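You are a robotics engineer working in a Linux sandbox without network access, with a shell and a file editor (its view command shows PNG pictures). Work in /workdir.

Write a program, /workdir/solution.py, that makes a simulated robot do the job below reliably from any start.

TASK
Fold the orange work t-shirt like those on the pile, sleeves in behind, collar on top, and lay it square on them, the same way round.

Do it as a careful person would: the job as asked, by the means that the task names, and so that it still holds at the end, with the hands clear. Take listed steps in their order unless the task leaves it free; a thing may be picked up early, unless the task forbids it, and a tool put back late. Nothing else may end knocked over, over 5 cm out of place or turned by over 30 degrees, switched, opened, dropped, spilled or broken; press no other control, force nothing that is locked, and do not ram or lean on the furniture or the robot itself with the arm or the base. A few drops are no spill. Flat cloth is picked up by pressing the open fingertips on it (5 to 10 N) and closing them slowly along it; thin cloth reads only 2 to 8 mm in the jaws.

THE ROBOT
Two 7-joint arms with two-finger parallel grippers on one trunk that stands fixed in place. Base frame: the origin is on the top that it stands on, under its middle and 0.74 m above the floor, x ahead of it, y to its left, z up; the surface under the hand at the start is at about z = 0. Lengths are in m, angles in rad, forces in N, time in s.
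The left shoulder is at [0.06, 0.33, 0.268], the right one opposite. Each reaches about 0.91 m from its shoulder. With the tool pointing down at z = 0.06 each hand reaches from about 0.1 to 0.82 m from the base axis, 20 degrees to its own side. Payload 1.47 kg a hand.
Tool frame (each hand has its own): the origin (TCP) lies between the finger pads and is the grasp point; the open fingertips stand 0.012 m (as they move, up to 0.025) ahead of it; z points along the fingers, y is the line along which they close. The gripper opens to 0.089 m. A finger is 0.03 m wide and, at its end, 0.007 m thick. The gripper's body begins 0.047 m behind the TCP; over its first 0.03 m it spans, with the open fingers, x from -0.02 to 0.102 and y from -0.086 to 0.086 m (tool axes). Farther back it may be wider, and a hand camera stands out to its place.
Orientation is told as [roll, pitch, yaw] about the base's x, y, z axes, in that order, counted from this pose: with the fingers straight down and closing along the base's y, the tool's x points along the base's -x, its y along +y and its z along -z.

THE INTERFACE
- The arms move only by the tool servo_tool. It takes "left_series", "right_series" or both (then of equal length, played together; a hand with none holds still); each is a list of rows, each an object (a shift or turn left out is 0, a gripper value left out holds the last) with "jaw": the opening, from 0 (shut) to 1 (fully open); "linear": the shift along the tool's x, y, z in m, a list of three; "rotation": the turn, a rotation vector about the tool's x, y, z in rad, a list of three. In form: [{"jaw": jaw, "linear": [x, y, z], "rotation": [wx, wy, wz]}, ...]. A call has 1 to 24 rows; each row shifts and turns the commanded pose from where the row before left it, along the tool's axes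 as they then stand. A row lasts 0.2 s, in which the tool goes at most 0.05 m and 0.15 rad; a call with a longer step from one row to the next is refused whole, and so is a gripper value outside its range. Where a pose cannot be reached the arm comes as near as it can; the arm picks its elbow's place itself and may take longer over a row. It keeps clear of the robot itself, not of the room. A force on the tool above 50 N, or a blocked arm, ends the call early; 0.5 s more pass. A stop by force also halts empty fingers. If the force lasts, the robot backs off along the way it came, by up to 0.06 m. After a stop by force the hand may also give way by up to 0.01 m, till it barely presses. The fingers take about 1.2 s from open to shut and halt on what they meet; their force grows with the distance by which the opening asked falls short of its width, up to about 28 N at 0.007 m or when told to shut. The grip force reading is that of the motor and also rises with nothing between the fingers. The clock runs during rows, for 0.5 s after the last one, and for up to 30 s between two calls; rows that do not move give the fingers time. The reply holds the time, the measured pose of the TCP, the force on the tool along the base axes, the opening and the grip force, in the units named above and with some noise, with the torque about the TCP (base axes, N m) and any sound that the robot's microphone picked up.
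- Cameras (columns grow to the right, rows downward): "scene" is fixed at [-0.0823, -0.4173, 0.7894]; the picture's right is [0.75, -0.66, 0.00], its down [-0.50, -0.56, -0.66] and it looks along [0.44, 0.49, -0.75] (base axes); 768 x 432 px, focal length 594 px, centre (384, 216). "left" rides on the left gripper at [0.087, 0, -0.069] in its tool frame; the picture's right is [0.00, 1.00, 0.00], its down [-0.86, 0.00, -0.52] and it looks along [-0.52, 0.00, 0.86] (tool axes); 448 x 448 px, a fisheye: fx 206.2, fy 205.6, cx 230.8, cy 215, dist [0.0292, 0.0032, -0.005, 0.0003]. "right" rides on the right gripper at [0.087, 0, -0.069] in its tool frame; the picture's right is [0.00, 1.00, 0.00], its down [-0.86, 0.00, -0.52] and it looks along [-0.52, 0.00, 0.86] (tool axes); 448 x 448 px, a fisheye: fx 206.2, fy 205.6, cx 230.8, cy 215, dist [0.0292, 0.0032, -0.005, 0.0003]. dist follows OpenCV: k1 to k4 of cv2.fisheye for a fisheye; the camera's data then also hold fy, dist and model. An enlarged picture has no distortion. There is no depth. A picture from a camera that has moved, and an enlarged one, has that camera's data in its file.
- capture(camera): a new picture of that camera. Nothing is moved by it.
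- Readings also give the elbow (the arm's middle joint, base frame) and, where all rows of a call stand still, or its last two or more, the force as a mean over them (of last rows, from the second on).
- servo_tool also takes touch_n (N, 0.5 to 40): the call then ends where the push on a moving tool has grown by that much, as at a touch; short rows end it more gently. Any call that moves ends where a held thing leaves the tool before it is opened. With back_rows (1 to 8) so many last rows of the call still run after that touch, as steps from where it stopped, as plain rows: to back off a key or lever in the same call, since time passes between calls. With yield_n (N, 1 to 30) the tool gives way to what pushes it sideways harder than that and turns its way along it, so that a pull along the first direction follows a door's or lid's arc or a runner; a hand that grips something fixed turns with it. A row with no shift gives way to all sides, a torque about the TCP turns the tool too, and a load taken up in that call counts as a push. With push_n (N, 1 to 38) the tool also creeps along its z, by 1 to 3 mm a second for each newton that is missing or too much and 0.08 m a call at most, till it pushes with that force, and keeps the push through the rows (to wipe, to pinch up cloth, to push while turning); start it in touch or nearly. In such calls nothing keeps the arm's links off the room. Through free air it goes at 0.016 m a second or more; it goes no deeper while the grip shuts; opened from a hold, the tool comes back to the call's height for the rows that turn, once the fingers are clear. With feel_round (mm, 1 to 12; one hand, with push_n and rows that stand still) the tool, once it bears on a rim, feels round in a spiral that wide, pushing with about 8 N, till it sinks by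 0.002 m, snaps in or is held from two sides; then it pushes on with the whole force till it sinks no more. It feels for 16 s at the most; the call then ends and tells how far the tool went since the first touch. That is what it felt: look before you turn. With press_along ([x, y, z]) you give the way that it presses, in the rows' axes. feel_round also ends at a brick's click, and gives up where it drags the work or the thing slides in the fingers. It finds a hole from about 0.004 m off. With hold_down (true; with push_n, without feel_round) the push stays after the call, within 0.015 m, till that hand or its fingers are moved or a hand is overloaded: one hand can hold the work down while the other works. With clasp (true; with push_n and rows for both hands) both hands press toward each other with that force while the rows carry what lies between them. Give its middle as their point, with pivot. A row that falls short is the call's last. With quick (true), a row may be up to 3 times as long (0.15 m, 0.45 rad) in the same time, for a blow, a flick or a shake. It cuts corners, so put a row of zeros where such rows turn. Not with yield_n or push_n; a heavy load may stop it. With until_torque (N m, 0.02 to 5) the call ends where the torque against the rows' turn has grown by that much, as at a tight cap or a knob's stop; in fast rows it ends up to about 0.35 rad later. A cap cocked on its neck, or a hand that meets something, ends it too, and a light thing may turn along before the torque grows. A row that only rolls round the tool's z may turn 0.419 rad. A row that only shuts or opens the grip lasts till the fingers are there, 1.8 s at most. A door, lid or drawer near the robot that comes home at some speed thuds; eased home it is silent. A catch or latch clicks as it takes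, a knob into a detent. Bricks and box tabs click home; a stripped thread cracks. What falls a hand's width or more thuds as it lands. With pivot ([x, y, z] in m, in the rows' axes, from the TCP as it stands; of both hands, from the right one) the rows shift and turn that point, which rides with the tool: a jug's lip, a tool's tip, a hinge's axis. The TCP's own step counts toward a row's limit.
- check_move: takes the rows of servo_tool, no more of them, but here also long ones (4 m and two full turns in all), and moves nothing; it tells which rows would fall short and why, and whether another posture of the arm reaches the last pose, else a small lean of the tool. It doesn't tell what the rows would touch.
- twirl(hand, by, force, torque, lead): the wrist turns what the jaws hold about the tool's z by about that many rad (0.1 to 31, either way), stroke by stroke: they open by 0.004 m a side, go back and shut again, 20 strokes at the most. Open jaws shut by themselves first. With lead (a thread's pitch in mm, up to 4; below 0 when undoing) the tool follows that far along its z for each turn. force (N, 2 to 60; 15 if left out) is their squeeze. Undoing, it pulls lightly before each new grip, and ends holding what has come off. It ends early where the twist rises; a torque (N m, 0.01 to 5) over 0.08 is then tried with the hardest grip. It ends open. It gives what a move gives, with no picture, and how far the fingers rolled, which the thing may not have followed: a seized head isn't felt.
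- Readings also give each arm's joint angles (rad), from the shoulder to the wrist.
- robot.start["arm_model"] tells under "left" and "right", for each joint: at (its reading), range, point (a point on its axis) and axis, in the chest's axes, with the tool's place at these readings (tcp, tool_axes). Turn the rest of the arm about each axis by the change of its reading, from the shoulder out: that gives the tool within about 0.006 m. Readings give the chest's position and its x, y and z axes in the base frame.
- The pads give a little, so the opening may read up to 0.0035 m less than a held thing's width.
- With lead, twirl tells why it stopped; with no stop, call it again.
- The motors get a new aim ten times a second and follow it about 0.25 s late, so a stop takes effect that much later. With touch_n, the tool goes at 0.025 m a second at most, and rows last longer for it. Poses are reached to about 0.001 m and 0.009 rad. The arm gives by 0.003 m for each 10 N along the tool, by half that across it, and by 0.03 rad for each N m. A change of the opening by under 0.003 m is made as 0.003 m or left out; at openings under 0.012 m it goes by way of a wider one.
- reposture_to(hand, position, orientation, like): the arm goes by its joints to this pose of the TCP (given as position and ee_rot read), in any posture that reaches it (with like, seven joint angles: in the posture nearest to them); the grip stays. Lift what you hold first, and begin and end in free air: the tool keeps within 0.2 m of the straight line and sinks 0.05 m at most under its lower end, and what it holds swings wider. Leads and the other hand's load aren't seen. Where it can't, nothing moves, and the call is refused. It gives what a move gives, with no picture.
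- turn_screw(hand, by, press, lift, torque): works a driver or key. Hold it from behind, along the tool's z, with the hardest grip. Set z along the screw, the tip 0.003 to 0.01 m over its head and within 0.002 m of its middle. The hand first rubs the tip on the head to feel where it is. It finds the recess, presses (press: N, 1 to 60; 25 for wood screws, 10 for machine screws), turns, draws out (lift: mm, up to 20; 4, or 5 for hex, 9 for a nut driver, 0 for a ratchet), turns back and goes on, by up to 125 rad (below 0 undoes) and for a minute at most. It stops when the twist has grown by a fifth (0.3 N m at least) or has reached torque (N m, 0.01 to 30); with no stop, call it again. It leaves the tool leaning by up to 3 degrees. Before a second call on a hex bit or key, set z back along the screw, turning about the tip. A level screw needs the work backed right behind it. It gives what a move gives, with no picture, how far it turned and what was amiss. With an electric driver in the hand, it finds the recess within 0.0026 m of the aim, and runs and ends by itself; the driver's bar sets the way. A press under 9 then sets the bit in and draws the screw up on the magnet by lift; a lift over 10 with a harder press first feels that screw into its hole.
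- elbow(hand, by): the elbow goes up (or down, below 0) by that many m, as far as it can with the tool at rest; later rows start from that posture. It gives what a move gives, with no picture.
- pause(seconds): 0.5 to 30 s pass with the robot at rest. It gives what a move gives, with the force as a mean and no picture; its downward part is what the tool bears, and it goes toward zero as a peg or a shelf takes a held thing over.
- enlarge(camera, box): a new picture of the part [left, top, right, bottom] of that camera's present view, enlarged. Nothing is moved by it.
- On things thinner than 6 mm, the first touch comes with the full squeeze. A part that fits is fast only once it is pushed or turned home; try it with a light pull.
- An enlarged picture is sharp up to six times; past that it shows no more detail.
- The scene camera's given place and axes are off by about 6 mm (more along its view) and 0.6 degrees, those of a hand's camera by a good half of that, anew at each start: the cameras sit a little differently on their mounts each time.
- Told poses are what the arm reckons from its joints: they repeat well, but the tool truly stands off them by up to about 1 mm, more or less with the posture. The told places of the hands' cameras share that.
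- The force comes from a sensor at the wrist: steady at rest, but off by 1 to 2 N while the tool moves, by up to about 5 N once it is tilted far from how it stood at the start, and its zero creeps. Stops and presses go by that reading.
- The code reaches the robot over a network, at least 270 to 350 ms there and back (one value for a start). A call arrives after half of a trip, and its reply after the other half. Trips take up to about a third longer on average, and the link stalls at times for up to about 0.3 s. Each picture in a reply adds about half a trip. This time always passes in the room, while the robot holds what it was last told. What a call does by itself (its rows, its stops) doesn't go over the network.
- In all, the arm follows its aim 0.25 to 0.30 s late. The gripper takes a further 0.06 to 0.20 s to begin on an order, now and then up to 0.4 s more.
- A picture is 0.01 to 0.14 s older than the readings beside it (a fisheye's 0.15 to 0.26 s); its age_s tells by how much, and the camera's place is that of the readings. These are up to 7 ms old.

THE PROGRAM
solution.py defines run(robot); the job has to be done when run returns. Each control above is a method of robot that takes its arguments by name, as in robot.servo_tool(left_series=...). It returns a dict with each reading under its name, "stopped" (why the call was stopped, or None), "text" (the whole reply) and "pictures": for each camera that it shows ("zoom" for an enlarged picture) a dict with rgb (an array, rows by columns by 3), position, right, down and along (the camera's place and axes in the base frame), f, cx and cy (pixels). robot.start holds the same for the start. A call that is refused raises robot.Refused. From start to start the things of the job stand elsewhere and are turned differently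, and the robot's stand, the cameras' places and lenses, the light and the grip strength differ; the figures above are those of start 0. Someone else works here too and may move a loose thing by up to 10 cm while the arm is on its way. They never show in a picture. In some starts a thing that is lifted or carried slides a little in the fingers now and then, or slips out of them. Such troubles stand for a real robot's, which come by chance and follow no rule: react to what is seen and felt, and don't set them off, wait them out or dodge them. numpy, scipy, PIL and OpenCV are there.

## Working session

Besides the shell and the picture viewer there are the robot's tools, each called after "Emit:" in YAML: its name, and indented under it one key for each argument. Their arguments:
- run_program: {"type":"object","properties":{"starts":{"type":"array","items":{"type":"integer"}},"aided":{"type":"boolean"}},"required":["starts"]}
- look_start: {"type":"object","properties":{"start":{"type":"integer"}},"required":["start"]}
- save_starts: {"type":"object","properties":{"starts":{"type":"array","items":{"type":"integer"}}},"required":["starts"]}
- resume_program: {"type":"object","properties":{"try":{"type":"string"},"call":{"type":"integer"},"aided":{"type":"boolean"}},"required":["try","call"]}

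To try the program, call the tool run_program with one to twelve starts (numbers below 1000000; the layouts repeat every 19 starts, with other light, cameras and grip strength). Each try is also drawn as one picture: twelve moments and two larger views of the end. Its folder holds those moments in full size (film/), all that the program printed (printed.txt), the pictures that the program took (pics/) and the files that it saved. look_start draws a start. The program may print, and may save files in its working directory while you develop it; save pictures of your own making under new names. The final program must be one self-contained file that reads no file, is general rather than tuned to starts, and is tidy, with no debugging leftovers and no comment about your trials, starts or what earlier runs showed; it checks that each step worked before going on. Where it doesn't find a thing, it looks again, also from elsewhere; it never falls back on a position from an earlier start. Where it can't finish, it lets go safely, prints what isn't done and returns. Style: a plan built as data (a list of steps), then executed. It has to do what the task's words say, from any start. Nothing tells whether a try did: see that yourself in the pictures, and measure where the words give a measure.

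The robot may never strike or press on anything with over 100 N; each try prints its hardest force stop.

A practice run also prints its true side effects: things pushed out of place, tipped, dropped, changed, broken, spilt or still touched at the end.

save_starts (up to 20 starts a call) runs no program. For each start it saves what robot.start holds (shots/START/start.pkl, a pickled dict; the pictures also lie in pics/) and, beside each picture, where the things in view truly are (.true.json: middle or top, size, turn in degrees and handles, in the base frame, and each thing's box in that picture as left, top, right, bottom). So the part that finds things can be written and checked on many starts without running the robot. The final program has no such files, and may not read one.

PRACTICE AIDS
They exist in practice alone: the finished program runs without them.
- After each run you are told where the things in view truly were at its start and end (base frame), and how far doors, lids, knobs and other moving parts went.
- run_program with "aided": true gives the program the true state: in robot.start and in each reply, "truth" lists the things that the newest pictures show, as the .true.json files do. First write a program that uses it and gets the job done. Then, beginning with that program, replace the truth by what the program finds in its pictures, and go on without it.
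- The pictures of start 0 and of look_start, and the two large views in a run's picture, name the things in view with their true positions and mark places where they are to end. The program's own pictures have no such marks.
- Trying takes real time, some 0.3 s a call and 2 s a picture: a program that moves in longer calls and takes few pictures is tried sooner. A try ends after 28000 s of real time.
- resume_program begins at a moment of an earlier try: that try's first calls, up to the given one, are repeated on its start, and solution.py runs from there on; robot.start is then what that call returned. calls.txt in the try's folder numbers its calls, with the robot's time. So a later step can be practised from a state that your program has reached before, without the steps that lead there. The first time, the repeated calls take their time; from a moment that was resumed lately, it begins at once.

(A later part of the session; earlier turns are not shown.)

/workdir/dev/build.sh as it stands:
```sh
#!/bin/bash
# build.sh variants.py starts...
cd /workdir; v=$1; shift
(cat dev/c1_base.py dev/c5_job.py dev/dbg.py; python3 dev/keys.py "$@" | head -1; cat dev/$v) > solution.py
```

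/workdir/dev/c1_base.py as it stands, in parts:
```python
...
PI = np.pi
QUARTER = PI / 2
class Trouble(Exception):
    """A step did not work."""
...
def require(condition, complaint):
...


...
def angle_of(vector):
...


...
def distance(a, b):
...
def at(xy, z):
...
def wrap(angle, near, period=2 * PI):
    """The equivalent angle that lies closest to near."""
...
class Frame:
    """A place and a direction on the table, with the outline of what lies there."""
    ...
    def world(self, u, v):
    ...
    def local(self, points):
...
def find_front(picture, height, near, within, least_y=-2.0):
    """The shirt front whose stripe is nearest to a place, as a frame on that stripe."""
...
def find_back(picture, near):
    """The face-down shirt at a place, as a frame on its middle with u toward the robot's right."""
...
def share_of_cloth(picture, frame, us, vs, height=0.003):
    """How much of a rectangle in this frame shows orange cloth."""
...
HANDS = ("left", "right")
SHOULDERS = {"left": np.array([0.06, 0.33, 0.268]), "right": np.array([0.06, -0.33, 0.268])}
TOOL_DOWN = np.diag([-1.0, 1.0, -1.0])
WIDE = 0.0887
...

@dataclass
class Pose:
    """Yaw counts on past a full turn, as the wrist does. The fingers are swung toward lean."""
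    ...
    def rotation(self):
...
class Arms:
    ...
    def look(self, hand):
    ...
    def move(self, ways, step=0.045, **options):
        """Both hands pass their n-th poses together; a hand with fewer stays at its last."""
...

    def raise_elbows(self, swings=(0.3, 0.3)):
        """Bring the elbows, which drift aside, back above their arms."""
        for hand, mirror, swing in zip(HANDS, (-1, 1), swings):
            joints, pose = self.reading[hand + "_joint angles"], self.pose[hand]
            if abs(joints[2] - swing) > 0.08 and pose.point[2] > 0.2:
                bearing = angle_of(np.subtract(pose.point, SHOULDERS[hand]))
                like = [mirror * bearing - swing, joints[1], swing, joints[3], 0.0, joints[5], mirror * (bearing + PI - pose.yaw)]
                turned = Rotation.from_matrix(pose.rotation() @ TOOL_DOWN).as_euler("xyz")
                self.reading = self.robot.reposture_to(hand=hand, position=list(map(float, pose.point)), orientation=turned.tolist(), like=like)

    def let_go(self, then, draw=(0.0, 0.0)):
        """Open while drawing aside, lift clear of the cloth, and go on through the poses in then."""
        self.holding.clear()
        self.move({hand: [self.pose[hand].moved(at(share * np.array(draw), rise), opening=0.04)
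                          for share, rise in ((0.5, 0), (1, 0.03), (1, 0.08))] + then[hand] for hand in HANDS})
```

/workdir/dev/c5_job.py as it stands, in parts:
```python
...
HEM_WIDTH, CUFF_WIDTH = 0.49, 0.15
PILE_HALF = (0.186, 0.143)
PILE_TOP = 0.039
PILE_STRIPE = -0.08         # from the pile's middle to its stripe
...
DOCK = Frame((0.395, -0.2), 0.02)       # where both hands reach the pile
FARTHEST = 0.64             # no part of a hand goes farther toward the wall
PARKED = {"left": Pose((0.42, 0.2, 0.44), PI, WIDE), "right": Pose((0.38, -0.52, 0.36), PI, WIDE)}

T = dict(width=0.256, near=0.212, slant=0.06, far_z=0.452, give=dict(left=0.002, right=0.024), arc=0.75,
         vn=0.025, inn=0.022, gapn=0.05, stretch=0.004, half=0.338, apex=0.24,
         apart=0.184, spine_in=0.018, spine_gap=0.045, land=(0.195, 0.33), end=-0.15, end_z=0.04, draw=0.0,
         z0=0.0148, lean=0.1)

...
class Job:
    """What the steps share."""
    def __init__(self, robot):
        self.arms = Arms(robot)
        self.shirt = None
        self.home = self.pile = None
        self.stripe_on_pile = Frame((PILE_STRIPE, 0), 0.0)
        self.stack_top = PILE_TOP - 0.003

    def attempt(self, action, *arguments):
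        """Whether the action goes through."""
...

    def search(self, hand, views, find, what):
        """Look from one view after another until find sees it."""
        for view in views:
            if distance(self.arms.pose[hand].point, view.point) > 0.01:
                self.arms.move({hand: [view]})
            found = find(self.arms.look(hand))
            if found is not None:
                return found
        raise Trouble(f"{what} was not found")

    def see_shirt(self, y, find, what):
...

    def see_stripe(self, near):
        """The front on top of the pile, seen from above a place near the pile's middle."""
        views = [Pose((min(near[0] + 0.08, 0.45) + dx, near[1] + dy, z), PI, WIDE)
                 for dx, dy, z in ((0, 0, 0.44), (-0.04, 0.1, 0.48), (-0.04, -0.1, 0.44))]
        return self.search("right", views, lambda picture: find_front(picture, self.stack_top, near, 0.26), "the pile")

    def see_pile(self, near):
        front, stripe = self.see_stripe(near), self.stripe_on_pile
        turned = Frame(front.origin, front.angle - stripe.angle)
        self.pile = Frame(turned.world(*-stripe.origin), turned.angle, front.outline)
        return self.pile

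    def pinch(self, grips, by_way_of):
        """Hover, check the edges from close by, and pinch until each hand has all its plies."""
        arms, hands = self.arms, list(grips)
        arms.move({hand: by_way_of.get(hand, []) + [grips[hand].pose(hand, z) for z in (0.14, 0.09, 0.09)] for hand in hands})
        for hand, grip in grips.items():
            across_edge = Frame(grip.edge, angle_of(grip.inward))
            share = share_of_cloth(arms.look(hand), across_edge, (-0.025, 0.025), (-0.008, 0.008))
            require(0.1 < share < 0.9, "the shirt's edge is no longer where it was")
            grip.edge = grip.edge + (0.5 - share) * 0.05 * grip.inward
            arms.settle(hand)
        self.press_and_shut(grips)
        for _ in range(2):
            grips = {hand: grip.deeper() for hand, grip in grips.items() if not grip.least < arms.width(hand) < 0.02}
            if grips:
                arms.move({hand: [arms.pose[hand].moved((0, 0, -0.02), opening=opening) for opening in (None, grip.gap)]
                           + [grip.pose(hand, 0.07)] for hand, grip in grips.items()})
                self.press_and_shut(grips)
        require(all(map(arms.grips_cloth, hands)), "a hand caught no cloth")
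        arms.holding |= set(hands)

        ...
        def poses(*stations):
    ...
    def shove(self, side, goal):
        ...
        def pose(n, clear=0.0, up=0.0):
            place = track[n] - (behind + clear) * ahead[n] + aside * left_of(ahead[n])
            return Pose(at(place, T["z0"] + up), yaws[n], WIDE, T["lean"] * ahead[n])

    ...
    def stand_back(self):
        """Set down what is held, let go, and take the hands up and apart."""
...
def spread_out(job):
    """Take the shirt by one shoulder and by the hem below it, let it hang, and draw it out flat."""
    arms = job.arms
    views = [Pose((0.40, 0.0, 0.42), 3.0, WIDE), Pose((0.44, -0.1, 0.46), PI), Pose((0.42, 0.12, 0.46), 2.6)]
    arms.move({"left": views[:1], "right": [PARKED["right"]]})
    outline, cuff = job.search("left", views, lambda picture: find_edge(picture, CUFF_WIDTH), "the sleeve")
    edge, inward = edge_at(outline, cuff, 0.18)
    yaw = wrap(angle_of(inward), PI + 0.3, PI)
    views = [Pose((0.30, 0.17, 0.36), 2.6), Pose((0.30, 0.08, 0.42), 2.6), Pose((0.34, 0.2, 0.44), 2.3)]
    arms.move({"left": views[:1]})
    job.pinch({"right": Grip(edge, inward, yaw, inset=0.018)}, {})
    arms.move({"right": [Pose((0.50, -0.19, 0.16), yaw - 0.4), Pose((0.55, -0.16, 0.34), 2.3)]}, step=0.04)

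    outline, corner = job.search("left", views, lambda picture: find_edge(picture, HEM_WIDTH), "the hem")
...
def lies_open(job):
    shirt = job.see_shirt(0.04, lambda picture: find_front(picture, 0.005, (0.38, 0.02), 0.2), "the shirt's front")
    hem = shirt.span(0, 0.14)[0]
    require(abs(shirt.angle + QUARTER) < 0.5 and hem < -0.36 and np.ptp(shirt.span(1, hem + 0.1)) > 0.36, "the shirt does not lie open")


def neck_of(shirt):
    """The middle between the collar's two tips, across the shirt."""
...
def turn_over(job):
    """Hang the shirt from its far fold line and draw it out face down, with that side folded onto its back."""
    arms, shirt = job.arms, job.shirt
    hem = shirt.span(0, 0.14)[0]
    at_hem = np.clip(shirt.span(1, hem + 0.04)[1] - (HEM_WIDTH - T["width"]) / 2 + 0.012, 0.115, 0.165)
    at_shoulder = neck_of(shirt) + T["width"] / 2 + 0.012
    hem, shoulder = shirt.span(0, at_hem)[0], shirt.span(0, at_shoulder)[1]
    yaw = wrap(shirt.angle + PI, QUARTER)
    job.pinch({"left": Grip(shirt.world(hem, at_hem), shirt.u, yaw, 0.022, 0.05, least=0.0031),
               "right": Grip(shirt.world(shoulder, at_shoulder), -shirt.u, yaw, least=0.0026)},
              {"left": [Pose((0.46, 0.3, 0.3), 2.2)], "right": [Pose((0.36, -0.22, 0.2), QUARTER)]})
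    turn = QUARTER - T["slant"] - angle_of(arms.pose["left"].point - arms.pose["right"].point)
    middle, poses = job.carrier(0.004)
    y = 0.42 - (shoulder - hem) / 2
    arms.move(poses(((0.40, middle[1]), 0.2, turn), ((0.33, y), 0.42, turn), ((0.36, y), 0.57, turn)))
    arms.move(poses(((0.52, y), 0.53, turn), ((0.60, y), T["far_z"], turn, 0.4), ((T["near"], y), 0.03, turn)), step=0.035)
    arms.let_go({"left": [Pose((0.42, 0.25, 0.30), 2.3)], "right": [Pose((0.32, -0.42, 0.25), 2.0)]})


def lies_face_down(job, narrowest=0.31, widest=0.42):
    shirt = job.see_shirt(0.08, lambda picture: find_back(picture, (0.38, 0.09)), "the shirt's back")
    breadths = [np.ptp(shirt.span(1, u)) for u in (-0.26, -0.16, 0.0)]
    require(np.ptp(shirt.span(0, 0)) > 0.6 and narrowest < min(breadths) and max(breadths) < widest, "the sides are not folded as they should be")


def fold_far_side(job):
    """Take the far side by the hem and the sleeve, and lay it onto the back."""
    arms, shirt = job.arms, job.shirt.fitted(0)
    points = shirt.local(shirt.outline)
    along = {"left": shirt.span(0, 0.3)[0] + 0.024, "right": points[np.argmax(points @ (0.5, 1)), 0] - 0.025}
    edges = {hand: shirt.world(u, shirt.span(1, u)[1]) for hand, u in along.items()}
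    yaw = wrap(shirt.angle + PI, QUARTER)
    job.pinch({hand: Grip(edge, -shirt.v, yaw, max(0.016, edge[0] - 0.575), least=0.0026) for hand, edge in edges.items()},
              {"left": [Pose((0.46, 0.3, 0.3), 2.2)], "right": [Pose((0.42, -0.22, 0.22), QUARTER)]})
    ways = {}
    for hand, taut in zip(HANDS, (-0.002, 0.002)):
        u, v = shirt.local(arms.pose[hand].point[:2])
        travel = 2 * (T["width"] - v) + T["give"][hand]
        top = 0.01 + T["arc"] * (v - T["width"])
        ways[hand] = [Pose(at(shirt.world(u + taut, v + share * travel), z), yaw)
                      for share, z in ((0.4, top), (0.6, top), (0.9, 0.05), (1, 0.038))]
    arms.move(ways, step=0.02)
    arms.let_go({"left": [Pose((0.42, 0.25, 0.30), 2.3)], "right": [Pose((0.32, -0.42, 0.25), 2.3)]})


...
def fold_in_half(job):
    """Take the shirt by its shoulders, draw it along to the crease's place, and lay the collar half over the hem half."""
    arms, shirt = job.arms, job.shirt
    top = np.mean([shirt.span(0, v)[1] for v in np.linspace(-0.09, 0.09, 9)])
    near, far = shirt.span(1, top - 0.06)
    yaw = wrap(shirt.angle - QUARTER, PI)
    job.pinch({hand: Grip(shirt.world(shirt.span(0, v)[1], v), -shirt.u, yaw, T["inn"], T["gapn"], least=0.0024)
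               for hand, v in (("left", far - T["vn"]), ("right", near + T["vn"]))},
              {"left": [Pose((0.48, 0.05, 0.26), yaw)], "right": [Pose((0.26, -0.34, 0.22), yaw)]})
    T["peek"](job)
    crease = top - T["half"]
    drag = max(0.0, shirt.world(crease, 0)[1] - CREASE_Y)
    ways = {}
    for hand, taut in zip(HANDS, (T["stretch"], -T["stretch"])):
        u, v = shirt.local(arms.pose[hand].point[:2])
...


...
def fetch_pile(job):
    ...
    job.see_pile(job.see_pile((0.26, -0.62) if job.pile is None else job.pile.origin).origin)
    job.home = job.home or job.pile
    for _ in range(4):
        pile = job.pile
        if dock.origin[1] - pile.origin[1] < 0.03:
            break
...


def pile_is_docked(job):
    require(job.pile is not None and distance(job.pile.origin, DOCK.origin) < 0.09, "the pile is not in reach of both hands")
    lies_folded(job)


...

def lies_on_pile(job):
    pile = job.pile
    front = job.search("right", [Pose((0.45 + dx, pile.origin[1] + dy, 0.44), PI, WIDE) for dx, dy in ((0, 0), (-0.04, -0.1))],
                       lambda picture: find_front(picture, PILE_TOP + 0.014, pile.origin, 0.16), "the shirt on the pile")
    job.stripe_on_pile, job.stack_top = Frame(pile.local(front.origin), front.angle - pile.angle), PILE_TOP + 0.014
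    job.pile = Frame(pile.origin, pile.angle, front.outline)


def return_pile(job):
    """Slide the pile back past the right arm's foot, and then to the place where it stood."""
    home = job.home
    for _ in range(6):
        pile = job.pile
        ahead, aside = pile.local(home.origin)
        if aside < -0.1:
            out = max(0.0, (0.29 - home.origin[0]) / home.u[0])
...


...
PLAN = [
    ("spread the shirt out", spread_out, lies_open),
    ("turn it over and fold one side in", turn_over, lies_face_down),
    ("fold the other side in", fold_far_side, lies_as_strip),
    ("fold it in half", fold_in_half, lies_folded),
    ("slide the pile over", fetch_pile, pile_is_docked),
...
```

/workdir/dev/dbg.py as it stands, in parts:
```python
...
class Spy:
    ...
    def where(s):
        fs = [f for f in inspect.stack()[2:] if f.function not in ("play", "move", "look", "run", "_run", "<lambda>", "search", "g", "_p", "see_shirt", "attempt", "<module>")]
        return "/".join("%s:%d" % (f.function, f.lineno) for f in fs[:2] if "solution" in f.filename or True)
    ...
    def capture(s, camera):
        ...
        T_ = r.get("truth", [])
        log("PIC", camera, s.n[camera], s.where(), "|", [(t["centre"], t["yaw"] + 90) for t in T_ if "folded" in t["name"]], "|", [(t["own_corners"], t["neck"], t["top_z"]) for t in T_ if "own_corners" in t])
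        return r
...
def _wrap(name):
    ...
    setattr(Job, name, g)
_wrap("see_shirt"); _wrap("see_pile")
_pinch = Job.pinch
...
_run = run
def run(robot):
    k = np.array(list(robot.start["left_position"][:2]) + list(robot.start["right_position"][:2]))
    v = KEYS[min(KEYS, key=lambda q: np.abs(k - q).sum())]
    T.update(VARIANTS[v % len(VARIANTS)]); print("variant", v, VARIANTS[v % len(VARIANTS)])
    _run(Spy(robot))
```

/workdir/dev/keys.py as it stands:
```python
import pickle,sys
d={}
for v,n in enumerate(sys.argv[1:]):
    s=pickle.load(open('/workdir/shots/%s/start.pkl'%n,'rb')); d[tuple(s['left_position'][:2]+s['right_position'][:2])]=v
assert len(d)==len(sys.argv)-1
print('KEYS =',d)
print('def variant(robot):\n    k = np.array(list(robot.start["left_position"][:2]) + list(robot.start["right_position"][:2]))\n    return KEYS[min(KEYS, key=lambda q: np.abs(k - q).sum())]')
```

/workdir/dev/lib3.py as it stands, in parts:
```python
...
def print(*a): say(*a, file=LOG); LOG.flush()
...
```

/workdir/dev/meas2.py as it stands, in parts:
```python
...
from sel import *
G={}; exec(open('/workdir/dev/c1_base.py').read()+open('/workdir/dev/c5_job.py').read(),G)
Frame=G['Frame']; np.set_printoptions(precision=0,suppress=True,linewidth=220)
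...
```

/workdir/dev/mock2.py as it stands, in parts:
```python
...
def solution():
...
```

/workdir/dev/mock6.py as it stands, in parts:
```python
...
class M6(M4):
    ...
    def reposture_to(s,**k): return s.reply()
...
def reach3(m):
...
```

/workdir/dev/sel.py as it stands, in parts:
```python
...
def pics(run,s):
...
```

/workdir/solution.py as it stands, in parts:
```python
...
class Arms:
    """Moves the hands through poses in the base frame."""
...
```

```bash
cd /workdir; cp dev/c5_job.py dev/c6_job.py; cp dev/c1_base.py dev/c1_base_031.py; python3 - <<'E'
import re
def sub(path, pairs):
    s=open(path).read()
    for a,b in pairs:
        assert s.count(a)==1,(s.count(a),a)
        s=s.replace(a,b)
    open(path,'w').write(s)
s=open('dev/c1_base.py').read()
a=s.index('    def raise_elbows'); b=s.index('    def let_go')
s=s[:a]+'''    def set_elbow(self, hand, swing, slack):
        """Elbows drift aside: bring the arm's third joint back to swing, if the hand is in free air."""
        joints, pose, mirror = self.reading[hand + "_joint angles"], self.pose[hand], -1 if hand == "left" else 1
        if abs(joints[2] - swing) > slack and pose.point[2] > 0.2:
            bearing = angle_of(np.subtract(pose.point, SHOULDERS[hand]))
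            like = [mirror * bearing - swing, joints[1], swing, joints[3], 0.0, joints[5], mirror * (bearing + PI - pose.yaw)]
            turned = Rotation.from_matrix(pose.rotation() @ TOOL_DOWN).as_euler("xyz")
            self.reading = self.robot.reposture_to(hand=hand, position=list(map(float, pose.point)), orientation=turned.tolist(), like=like)

'''+s[b:]
open('dev/c1_base.py','w').write(s)
sub('dev/c6_job.py',[
('''T = dict(width=0.256, near=0.212, slant=0.06, far_z=0.452, give=dict(left=0.002, right=0.024), arc=0.75,
         vn=0.025, inn=0.022, gapn=0.05, stretch=0.004, half=0.338, apex=0.24,
         apart=0.184, spine_in=0.018, spine_gap=0.045, land=(0.195, 0.33), end=-0.15, end_z=0.04, draw=0.0,
         z0=0.0148, lean=0.1)''',
'''T = dict(width=dict(left=0.266, right=0.25), near=0.207, slant=0.06, out=[(0.44, 0.47)], far=[(0.60, 0.457, 0.4)], give=dict(left=0.002, right=0.024), arc=0.75,
         vn=0.025, inn=0.022, gapn=0.05, stretch=0.004, half=0.33, apex=0.24,
         apart=0.184, spine_in=0.018, spine_gap=0.045, land=(0.19, 0.345), end=-0.145, end_z=0.048, draw=0.03)'''),
('T["z0"]','0.0148'),('T["lean"]','0.1'),
('''        self.stripe_on_pile = Frame((PILE_STRIPE, 0), 0.0)
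        self.stack_top = PILE_TOP - 0.003
''','''        self.stripe_on_pile = Frame((PILE_STRIPE, 0), 0.0)
        self.stacked = False
'''),
('''            if distance(self.arms.pose[hand].point, view.point) > 0.01:
''','''            if distance(self.arms.pose[hand].point, view.point) > 0.01 or abs(self.arms.pose[hand].yaw - view.yaw) > 0.1:
'''),
('''    def see_stripe(self, near):
        """The front on top of the pile, seen from above a place near the pile's middle."""
        views = [Pose((min(near[0] + 0.08, 0.45) + dx, near[1] + dy, z), PI, WIDE)
                 for dx, dy, z in ((0, 0, 0.44), (-0.04, 0.1, 0.48), (-0.04, -0.1, 0.44))]
        return self.search("right", views, lambda picture: find_front(picture, self.stack_top, near, 0.26), "the pile")

    def see_pile(self, near):
        front, stripe = self.see_stripe(near), self.stripe_on_pile
        turned = Frame(front.origin, front.angle - stripe.angle)
        self.pile = Frame(turned.world(*-stripe.origin), turned.angle, front.outline)
        return self.pile
''','''    def camera_error(self, hand, find, seen):
        """How far the camera misplaces what it has just seen: half the change when the hand is turned round."""
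        view = self.arms.pose[hand]
        again = self.search(hand, [replace(view, yaw=view.yaw + (PI if hand == "right" else -PI))], find, "the cloth")
        error = (seen.origin - again.origin) / 2
        T["log"]("CAMERA", hand, error, again.angle - seen.angle)
        require(np.linalg.norm(error) < 0.025, "the cloth has moved")
        self.arms.move({hand: [view]})
        return error

    def see_top(self, near, height, exactly=False):
        """The front on top of the pile, seen from above a place near the pile's middle."""
        def find(picture):
            return find_front(picture, height, near, 0.26)

        views = [Pose((min(near[0] + 0.08, 0.45) + dx, near[1] + dy, z), PI, WIDE)
                 for dx, dy, z in ((0, 0, 0.44), (-0.04, 0.1, 0.48), (-0.04, -0.1, 0.44))]
        return self.search("right", views, find, "the pile"), find

    def see_pile(self, near):
        front, stripe = self.see_top(near, PILE_TOP + (0.014 if self.stacked else -0.003))[0], self.stripe_on_pile
        turned = Frame(front.origin, front.angle - stripe.angle)
        self.pile = Frame(turned.world(*-stripe.origin), turned.angle, front.outline)
        return self.pile
'''),
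('(HEM_WIDTH - T["width"]) / 2','(HEM_WIDTH - T["width"]["left"]) / 2'),
('neck_of(shirt) + T["width"] / 2','neck_of(shirt) + T["width"]["right"] / 2'),
('''    arms.move(poses(((0.52, y), 0.53, turn), ((0.60, y), T["far_z"], turn, 0.4), ((T["near"], y), 0.03, turn)), step=0.035)''',
 '''    arms.move(poses(*[((x, y), z, turn, *lean) for x, z, *lean in T["out"] + T["far"]], ((T["near"], y), 0.03, turn)), step=0.035)'''),
('''        travel = 2 * (T["width"] - v) + T["give"][hand]
        top = 0.01 + T["arc"] * (v - T["width"])''','''        travel = 2 * (T["width"][hand] - v) + T["give"][hand]
        top = 0.01 + T["arc"] * (v - T["width"][hand])'''),
('''    yaw = wrap(shirt.angle - QUARTER, PI)
''','''    yaw = wrap(shirt.angle - QUARTER, PI)
    job.attempt(arms.set_elbow, "right", -0.25, 0.1)
'''),
])
E
grep -n "def lies_folded" -A200 dev/c6_job.py | head -5
```

```text
319:def lies_folded(job):
320-    beside_pile = -2.0 if job.pile is None else job.pile.origin[1] + PILE_HALF[1] + 0.018
321-    shirt = job.see_shirt(0.17, lambda picture: find_front(picture, 0.018, (0.36, 0.11), 0.16, beside_pile), "the folded shirt")
322-    crease = shirt.span(0, 0)[0]
323-    require(abs(shirt.angle - QUARTER) < 0.5 and -0.17 < crease < -0.05 and np.ptp(shirt.span(1, crease + 0.04)) < 0.34,
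```

```bash
cd /workdir; python3 - <<'E'
s=open('dev/c6_job.py').read()
def cut(a,b,new):
    global s
    i=s.index(a); j=s.index(b,i) if b else len(s)
    s=s[:i]+new+s[j:]
def rep(a,b):
    global s
    assert s.count(a)==1,(s.count(a),a); s=s.replace(a,b)
rep('''        self.stacked = False
''','''        self.stacked = False
        self.camera_errors = {}
''')
cut('    def search(self','    def pinch(self','''    def look_from(self, hand, view):
        here = self.arms.pose[hand]
        if distance(here.point, view.point) > 0.01 or abs(here.yaw - view.yaw) > 0.1:
            self.arms.move({hand: [view]})
        picture = self.arms.look(hand)
        error = Frame((0, 0), view.yaw).world(*self.camera_errors.get(hand, (0, 0)))
        return dict(picture, position=picture["position"] - at(error, 0))

    def search(self, hand, views, find, what):
        """Look from one view after another until find sees it."""
        for view in views:
            found = find(self.look_from(hand, view))
            if found is not None:
                return found
        raise Trouble(f"{what} was not found")

    def see_front(self, hand, views, what, *where):
        """Find a shirt's front. The first one also shows the camera's error, which swaps sides as the hand is turned round."""
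        def find(picture):
            return find_front(picture, *where)

        front = self.search(hand, views, find, what)
        if hand in self.camera_errors:
            return front
        view = self.arms.pose[hand]
        again = find(self.look_from(hand, replace(view, yaw=view.yaw - PI)))
        if again is not None and distance(front.origin, again.origin) < 0.04:
            self.camera_errors[hand] = Frame((0, 0), view.yaw).local(front.origin - again.origin) / 2
        T["log"]("CAMERA", hand, self.camera_errors.get(hand), again and again.angle - front.angle)
        return self.search(hand, views, find, what)

    def see_pile(self, near):
        top = PILE_TOP + (0.014 if self.stacked else -0.003)
        front, stripe = self.see_front("right", views_of_pile(near), "the pile", top, near, 0.26), self.stripe_on_pile
        turned = Frame(front.origin, front.angle - stripe.angle)
        self.pile = Frame(turned.world(*-stripe.origin), turned.angle, front.outline)
        return self.pile

''')
rep('''@dataclass
class Grip:''','''def views_of_shirt(y):
    return [Pose((x, y + dy, z), PI, WIDE) for x, dy, z in ((0.43, 0, 0.44), (0.46, -0.08, 0.48), (0.40, 0.08, 0.48))]


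def views_of_pile(near):
    return [Pose((min(near[0] + 0.08, 0.45) + dx, near[1] + dy, z), PI, WIDE)
            for dx, dy, z in ((0, 0, 0.44), (-0.04, 0.1, 0.48), (-0.04, -0.1, 0.44))]


@dataclass
class Grip:''')
rep('''    shirt = job.see_shirt(0.04, lambda picture: find_front(picture, 0.005, (0.38, 0.02), 0.2), "the shirt's front")''',
    '''    shirt = job.shirt = job.see_front("left", views_of_shirt(0.04), "the shirt's front", 0.005, (0.38, 0.02), 0.2)''')
rep('''    shirt = job.see_shirt(0.08, lambda picture: find_back(picture, (0.38, 0.09)), "the shirt's back")''',
    '''    shirt = job.shirt = job.search("left", views_of_shirt(0.08), lambda picture: find_back(picture, (0.38, 0.09)), "the shirt's back")''')
rep('''    shirt = job.see_shirt(0.17, lambda picture: find_front(picture, 0.018, (0.36, 0.11), 0.16, beside_pile), "the folded shirt")''',
    '''    shirt = job.shirt = job.see_front("left", views_of_shirt(0.17), "the folded shirt", 0.018, (0.36, 0.11), 0.16, beside_pile)''')
rep('''    require(job.pile is not None and distance(job.pile.origin, DOCK.origin) < 0.09, "the pile is not in reach of both hands")''',
    '''    require(job.pile is not None and distance(job.see_pile(job.pile.origin).origin, DOCK.origin) < 0.09, "the pile is not in reach of both hands")''')
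cut('def lies_on_pile','def return_pile','''def lies_on_pile(job):
    pile = job.pile
    if job.stacked:
        job.see_pile(pile.origin)
        return
    front = job.see_front("right", views_of_pile(pile.origin), "the shirt on the pile", PILE_TOP + 0.014, pile.origin, 0.16)
    left_over = share_of_cloth(job.look_from("right", job.arms.pose["right"]), job.shirt, (-0.02, 0.15), (-0.1, 0.1))
    require(left_over < 0.1 and abs(wrap(front.angle - pile.angle, 0)) < 0.4, "the shirt does not lie on the pile")
    job.stripe_on_pile, job.stacked = Frame(pile.local(front.origin), front.angle - pile.angle), True
    job.pile = Frame(pile.origin, pile.angle, front.outline)
    points = job.pile.local(front.outline)
    T["log"]("STACK", points.min(0), points.max(0), job.stripe_on_pile.origin, job.stripe_on_pile.angle)


''')
rep('''    home = job.home
    for _ in range(6):
''','''    home = job.home
    job.see_pile(job.pile.origin)
    for _ in range(6):
''')
rep('''    arms = job.arms
    views = [Pose((0.40, 0.0, 0.42), 3.0, WIDE)''','''    arms = job.arms
    if job.home is not None:
        return_pile(job)
    views = [Pose((0.40, 0.0, 0.42), 3.0, WIDE)''')
cut('def run(robot)',None,'''def run(robot):
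    job, done, retries = Job(robot), 0, RETRIES
    while done < len(PLAN) and retries >= 0:
        name, step, check = PLAN[done]
        for hand in HANDS:
            job.attempt(job.arms.set_elbow, hand, 0.3, 0.4)
        try:
            step(job)
            check(job)
            done += 1
        except (Trouble, robot.Refused) as trouble:
            print(f"Trouble in the step '{name}': {trouble}")
            job.stand_back()
            done = next((n for n in range(done + 1, 0, -1) if job.attempt(PLAN[n - 1][2], job)), 0)
            retries -= 1
    if done < len(PLAN):
        if job.home is not None and not job.attempt(return_pile, job):
            job.stand_back()
        print("Not done: " + "; ".join(name for name, _, _ in PLAN[done:]))
''')
rep('FARTHEST = 0.64 ','RETRIES = 3\nFARTHEST = 0.64 ')
open('dev/c6_job.py','w').write(s)

d=open('dev/dbg.py').read()
d=d.replace('''_wrap("see_shirt"); _wrap("see_pile")''','''_wrap("see_front"); _wrap("see_pile")
T["log"] = log''')
d=d.replace('"see_shirt", "attempt"','"see_front", "look_from", "<genexpr>", "attempt"')
d=d.replace('''[(t["own_corners"], t["neck"], t["top_z"]) for t in T_ if "own_corners" in t])''','''[(t["own_corners"], t["neck"], t["top_z"], t) for t in T_ if "own_corners" in t])''')
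open('dev/dbg.py','w').write(d)
E
sed -i 's/c5_job/c6_job/' dev/build.sh dev/meas2.py; sed -n '/^def shove\|    def stand_back/,/^# ---/p' dev/c6_job.py | head -30; cat dev/mock6.py | head -60
```

```text
    def stand_back(self):
        """Set down what is held, let go, and take the hands up and apart."""
        arms = self.arms
        arms.pose = {hand: arms.measured(hand) for hand in HANDS}
        arms.holding.clear()
        high = [hand for hand in HANDS if arms.grips_cloth(hand) and arms.pose[hand].point[2] > 0.1]
        if high:
            self.attempt(arms.move, {hand: [Pose(at(arms.pose[hand].point, 0.09), arms.pose[hand].yaw)] for hand in high})
        self.attempt(arms.move, {hand: [pose.moved((0, 0, rise), opening=max(0.04, arms.width(hand))) for rise in (0, max(0, 0.2 - pose.point[2]))]
                                 for hand, pose in arms.pose.items()})
        apart = {hand: Pose((np.clip(pose.point[0], 0.26, 0.48), PARKED[hand].point[1], 0.3), (pose.yaw + PI) / 2)
                 for hand, pose in arms.pose.items()}
        self.attempt(arms.move, {hand: [apart[hand], PARKED[hand]] for hand in HANDS})


# ---------------------------------------------------------------- the steps
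# replays the overview pictures of a recorded run through the present solution.py (geometry and checks only)
import sys; sys.path.insert(0,'/workdir/dev')
from mock4 import *
import near
class M6(M4):
    def capture(s,camera):
        st=[f.function for f in inspect.stack()]; r=s.reply()
        if '_peek' in st or 'pinch' in st or camera=='scene': f=None
        else:
            k=next(k for k in ('lies_folded','lies_as_strip','lies_face_down','lies_open','spread_out','lies_on_pile','see_pile') if k in st)
            q=s.q[k]; f=q.pop(0) if len(q)>1 else q[0]
        r['pictures']={camera:vis.load(f) if f else s.start['pictures'][camera]}; return r
    def reposture_to(s,**k): return s.reply()
def feed(run,n):
    P=sel.pics(run,n); w=lambda pat:[p['file'] for p in P if __import__('re').search(pat,p['where'])]
    B=w('see_back'); S=w('see_stripe')
    return dict(spread_out=w('^spread_out'),lies_open=w('see_shirt'),lies_face_down=B[:1],lies_as_strip=B[1:2],lies_folded=B[2:],see_pile=S[:2],lies_on_pile=S[-1:])
def reach3(m):
    arms={h:kin.Arm(h,m.start) for h in ('left','right')}; q={h:np.array(m.start[h+'_joint angles']) for h in arms}; bad={}
    offs=[(0.125,0,-0.07),(0,0.075,-0.06),(0,-0.075,-0.06),(0.102,0.03,-0.05),(0.102,-0.03,-0.05),(0,0,0),(0,0,-0.15),(0,0,-0.27)]
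    for c,P in m.trace:
        E={}
        for h,(p,R) in P.items():
            q0=q[h].copy(); q0[0]+=0.1*(q0[2]-0.3); q0[2]=0.3+0.9*(q0[2]-0.3); q[h],E[h]=arms[h].ik(p,R,q0)
        g=near.gaps(*[near.skeleton(arms[h],q[h]) for h in ('left','right')],n=1)[0]
        for h,(p,R) in P.items():
            far=max((p+R@np.array(o))[0] for o in offs)
            if E[h]>0.003 or far>0.645 or abs(q[h][6])>2.95 or g[0]<(0.076 if 'cam' in g[1]+g[2] else 0.125):
                bad.setdefault((c,m.names[c],h),[]).append((p.round(2).tolist(),round(E[h],3),round(far,3),round(q[h][6],1),g))
    for k,v in bad.items(): print('  REACH',k,len(v),str(max(v,key=lambda t:t[1]+t[2]-t[4][0])).replace('np.float64',''))
if __name__=='__main__':
    run,n=sys.argv[1],int(sys.argv[2])
    for v in sys.argv[3:] or ['0']:
        m=M6(n,[]); m.q=feed(run,n); m.names={}
        sol=solution(); sol.KEYS={(0,0,0,0):int(v)}; sol.share_of_cloth=lambda *a,**k:0.5; sol.Arms.width=lambda s,h:0.009
        sp=sol.Job.see_pile
        def see_pile(s,near):
            if s.home is None: return sp(s,near)
            try: s.see_stripe(near)
            except sol.Trouble: pass
            s.pile=sol.Frame(near,0.0,np.zeros((3,2))); return s.pile
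        sol.Job.see_pile=see_pile
        ss=sol.Job.search
        def search(s,hand,views,find,what):
            if what=='the pile' and s.home is not None: s.arms.move({hand:views[:1]}); return None
            return ss(s,hand,views,find,what)
        sol.Job.search=search
        sol.run(m); print('calls',m.calls,'time',m.t); reach3(m); print(''.join(l for l in open('log.txt') if l[:4] in('SEEN','PINC')))
```

```bash
cd /workdir; python3 - <<'E'
s=open('dev/c6_job.py').read()
i=s.index('def lies_on_pile'); j=s.index('def return_pile')
s=s[:i]+'''def overhang(pile):
    """How far the stack's outline stands out beyond the pile's edges."""
    return (np.abs(pile.local(pile.outline)) - PILE_HALF).max()


def lies_on_pile(job):
    if job.stacked:
        return
    pile = job.pile
    front = job.see_front("right", views_of_pile(pile.origin), "the shirt on the pile", PILE_TOP + 0.014, pile.origin, 0.16)
    stack, turn = Frame(pile.origin, pile.angle, front.outline), wrap(front.angle - pile.angle, 0)
    left_over = share_of_cloth(job.look_from("right", job.arms.pose["right"]), job.shirt, (0.0, 0.15), (-0.1, 0.1))
    points = stack.local(front.outline)
    T["log"]("STACK", points.min(0), points.max(0), pile.local(front.origin), turn, left_over)
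    require(left_over < 0.2 and abs(turn) < 0.4 and overhang(stack) < 0.08, "the shirt does not lie on the pile")
    job.pile, job.stripe_on_pile, job.stacked = stack, Frame(pile.local(front.origin), turn), True


'''+s[j:]
open('dev/c6_job.py','w').write(s)
E
cat > dev/v32.py <<'E'
P1 = dict()
P2 = dict(out=[(0.44, 0.455)], far=[(0.60, 0.447, 0.4)])
P3 = dict(out=[(0.53, 0.535)] * 8)
P4 = dict(out=[(0.47, 0.48)], far=[(0.60, 0.467, 0.4)])
P5 = dict(out=[(0.44, 0.47)], far=[(0.60, 0.46, 0.4)] * 5)
W2 = dict(width=dict(left=0.266, right=0.24))
VARIANTS = [
 dict(**P1),
 dict(**P1, half=0.322),
 dict(**P2, land=(0.19, 0.36), end_z=0.055),
 dict(**P3, half=0.322, land=(0.21, 0.345)),
 dict(**P4, **W2),
 dict(**P5, half=0.322, end_z=0.055),
 dict(**P1, **W2, land=(0.17, 0.36)),
 dict(**P4, half=0.322, land=(0.19, 0.36)),
 dict(**P5, apart=0.2),
 dict(**P2, **W2, half=0.322),
 dict(**P3, end_z=0.055),
 dict(**P4, half=0.315),
]
E
dev/build.sh v32.py 9 1 6 15 10 12 16 7 18 2 3 4; sed -n 1,60p dev/mock4.py
```

```text
# geometry-only mock: stage 1 from a recorded run, later views synthetic
import sys; sys.path.insert(0,'/workdir/dev')
from mock3 import *
def poly(sol,origin,angle,pts):
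    f=sol.Frame(origin,angle); P=np.array([f.world(*p) for p in pts+pts[:1]])
    run=np.r_[0,np.cumsum(np.linalg.norm(np.diff(P,axis=0),axis=1))]; t=np.arange(0,run[-1],0.002)
    f.outline=np.stack([np.interp(t,run,P[:,k]) for k in (0,1)],1); return f
def reach2(m):
    arms={h:kin.Arm(h,m.start) for h in ('left','right')}; q={h:np.array(m.start[h+'_joint angles']) for h in arms}; bad={}
    offs=[(0.125,0,-0.07),(0,0.086,-0.06),(0,-0.086,-0.06),(0.102,0.03,-0.05),(0.102,-0.03,-0.05),(0,0,0),(0,0,-0.15),(0,0,-0.27)]
    for c,P in m.trace:
        pts={h:np.array([p+R@np.array(o) for o in offs]) for h,(p,R) in P.items()}
        gap=np.linalg.norm(pts['left'][:,None]-pts['right'][None],axis=2).min()
        for h,(p,R) in P.items():
            q[h],e=arms[h].ik(p,R,q[h]); far=pts[h][:,0].max()
            if e>0.003 or far>0.648 or abs(q[h][6])>2.95 or gap<0.1: bad.setdefault((c,m.names[c],h),[]).append((p.round(2).tolist(),round(e,3),round(far,3),round(q[h][6],1),round(gap,2)))
    for k,v in bad.items(): print('  REACH',k,len(v),str(max(v,key=lambda t:t[1]+t[2]+abs(t[3])/100-t[4]/10)).replace('np.float64',''))
class M4(M):
    def servo_tool(s,**k):
        s.names[s.calls]='/'.join(f.function for f in inspect.stack() if 'solution' in f.filename and f.function not in('servo_tool','play','move','run','_p','g'))
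        return super().servo_tool(**k)
    def capture(s,camera):
        if (camera,kind([f.function for f in inspect.stack()])) in s.q and not any(f.function=='see_back' for f in inspect.stack()): return super().capture(camera)
        r=s.reply(); r['pictures']={camera:s.start['pictures'][camera]}; return r
if __name__=='__main__':
    run,n='017',5
    for v in sys.argv[1:] or ['0']:
        m=M4(n,[]); m.q={}; m.names={}
        for p in sel.pics(run,n): m.q.setdefault((p['cam'],kind([p['where']])),[]).append(p['file'])
        sol=solution(); sol.KEYS={(0,0,0,0):int(v)}; sol.share_of_cloth=lambda *a,**k:0.5
        sol.find_folded=lambda pic,near:poly(sol,(0.245,0.18),-np.pi/2,[(0.18,0),(0.18,0.37),(-0.11,0.37),(-0.11,0.28),(-0.16,0.27),(-0.18,0.215),(-0.18,0.065),(-0.15,0)]) if near[1]>0.15 else poly(sol,(sol.T['near'],sol.T['hem_y']-0.31),-np.pi/2,[(-0.31,0),(0.335,0),(0.36,0.065),(0.34,0.14),(0.36,0.215),(0.3,0.36),(0.15,0.38),(-0.31,0.38)])
        ff=sol.find_front
        def front(pic,h,near,within=0.2):
            if h==0.012: return poly(sol,(0.385,0.125),np.pi/2,[(-0.117,0.14),(-0.117,-0.24),(0.19,-0.24),(0.245,-0.07),(0.225,0),(0.245,0.07),(0.22,0.14)])
            return ff(pic,h,near,within)
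        sol.find_front=front
        sol.Arms.width=lambda s,h:0.009
        sol.run(m); print('calls',m.calls,'time',m.t); reach2(m)
```

```bash
cd /workdir; cat > dev/mock7.py <<'E'
# replays the overview pictures of a recorded run through the present solution.py (catches errors, checks reach)
import sys; sys.path.insert(0,'/workdir/dev')
from mock6 import *
import re
def feed7(run,n):
    P=sel.pics(run,n); w=lambda pat:[p['file'] for p in P if re.search(pat,p['where'])]
    return dict(spread_out=w('^spread_out'),lies_open=w('lies_open')[:1],lies_face_down=w(r'lies_face_down:\d+/_?run')[:1],lies_as_strip=w('lies_as_strip')[:1],lies_folded=w('lies_folded')[:1],see_pile=w('see_pile')[1:2],lies_on_pile=w('lies_on_pile')[:1])
if __name__=='__main__':
    run,n=sys.argv[1],int(sys.argv[2])
    for v in sys.argv[3:] or ['0']:
        m=M6(n,[]); m.q=feed7(run,n); m.names={}
        sol=solution(); sol.KEYS={(0,0,0,0):int(v)}; sc=sol.share_of_cloth
        sol.share_of_cloth=lambda *a,**k: sc(*a,**k) if inspect.stack()[1].function=='lies_on_pile' else 0.5
        sol.Arms.width=lambda s,h:0.009
        sp=sol.Job.see_pile
        def see_pile(s,near):
            if s.home is None: return sp(s,near)
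            s.look_from('right',sol.views_of_pile(near)[0])
            s.pile=sol.Frame(near,0.0,np.zeros((3,2))); return s.pile
        sol.Job.see_pile=see_pile
        sol.run(m); print('calls',m.calls,'time',m.t); reach3(m); print(''.join(l for l in open('log.txt') if l[:4] in('SEEN','PINC','CAME','STAC')))
E
mkdir -p tmp/m; cd tmp/m; python3 ../../dev/mock7.py 026 9 0 7 2>&1 | cut -c1-250
```

```text
variant 0 {}
calls 79 time 231.74999999999997
PINCH {'right': ([0.393, -0.168], 'fix 0.000', None)}
PINCH {'left': ([0.171, -0.166], 'fix 0.000', None)}
CAMERA left [0. 0.] 0.0
SEEN see_front [0.385, 0.018] -87.3 deg box [-0.432, -0.238] [0.257, 0.259]
PINCH {'left': ([0.523, 0.418], 'fix 0.000', [-0.393, 0.157]), 'right': ([0.512, -0.187], 'fix 0.000', [0.211, 0.118])}
PINCH {'left': ([0.561, 0.388], 'fix 0.000', [-0.316, 0.158]), 'right': ([0.552, -0.17], 'fix 0.000', [0.242, 0.168])}
PINCH {'left': ([0.431, -0.234], 'fix 0.000', [0.313, 0.095]), 'right': ([0.224, -0.214], 'fix 0.000', [0.302, -0.113])}
SEEN see_front [0.346, 0.136] 90.2 deg box [-0.107, -0.197] [0.244, 0.129]
CAMERA right [0. 0.] 0.0
SEEN see_front [0.184, -0.701] 5.9 deg box [-0.09, -0.136] [0.257, 0.136]
SEEN see_pile [0.264, -0.693] 5.9 deg box [-0.17, -0.136] [0.177, 0.136]
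SEEN see_front [0.184, -0.701] 5.9 deg box [-0.09, -0.136] [0.257, 0.136]
SEEN see_pile [0.264, -0.693] 5.9 deg box [-0.17, -0.136] [0.177, 0.136]
SEEN see_front [0.346, 0.136] 90.2 deg box [-0.107, -0.197] [0.244, 0.129]
PINCH {'left': ([0.265, 0.05], 'fix 0.000', [-0.085, 0.081]), 'right': ([0.449, 0.048], 'fix 0.000', [-0.088, -0.103])}
SEEN see_front [0.315, -0.201] -0.9 deg box [-0.103, -0.15] [0.263, 0.139]
STACK [-0.185 -0.152] [0.184 0.134] [-0.08  -0.001] -0.016057449461046147 0.0

variant 7 {'out': [(0.47, 0.48)], 'far': [(0.6, 0.467, 0.4)], 'half': 0.322, 'land': (0.19, 0.36)}
calls 79 time 231.74999999999997
PINCH {'right': ([0.393, -0.168], 'fix 0.000', None)}
PINCH {'left': ([0.171, -0.166], 'fix 0.000', None)}
CAMERA left [0. 0.] 0.0
SEEN see_front [0.385, 0.018] -87.3 deg box [-0.432, -0.238] [0.257, 0.259]
PINCH {'left': ([0.523, 0.418], 'fix 0.000', [-0.393, 0.157]), 'right': ([0.512, -0.187], 'fix 0.000', [0.211, 0.118])}
PINCH {'left': ([0.561, 0.388], 'fix 0.000', [-0.316, 0.158]), 'right': ([0.552, -0.17], 'fix 0.000', [0.242, 0.168])}
PINCH {'left': ([0.431, -0.234], 'fix 0.000', [0.313, 0.095]), 'right': ([0.224, -0.214], 'fix 0.000', [0.302, -0.113])}
SEEN see_front [0.346, 0.136] 90.2 deg box [-0.107, -0.197] [0.244, 0.129]
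CAMERA right [0. 0.] 0.0
SEEN see_front [0.184, -0.701] 5.9 deg box [-0.09, -0.136] [0.257, 0.136]
SEEN see_pile [0.264, -0.693] 5.9 deg box [-0.17, -0.136] [0.177, 0.136]
SEEN see_front [0.184, -0.701] 5.9 deg box [-0.09, -0.136] [0.257, 0.136]
SEEN see_pile [0.264, -0.693] 5.9 deg box [-0.17, -0.136] [0.177, 0.136]
SEEN see_front [0.346, 0.136] 90.2 deg box [-0.107, -0.197] [0.244, 0.129]
PINCH {'left': ([0.265, 0.05], 'fix 0.000', [-0.085, 0.081]), 'right': ([0.449, 0.048], 'fix 0.000', [-0.088, -0.103])}
SEEN see_front [0.315, -0.201] -0.9 deg box [-0.103, -0.15] [0.263, 0.139]
STACK [-0.185 -0.152] [0.184 0.134] [-0.08  -0.001] -0.016057449461046147 0.0
```

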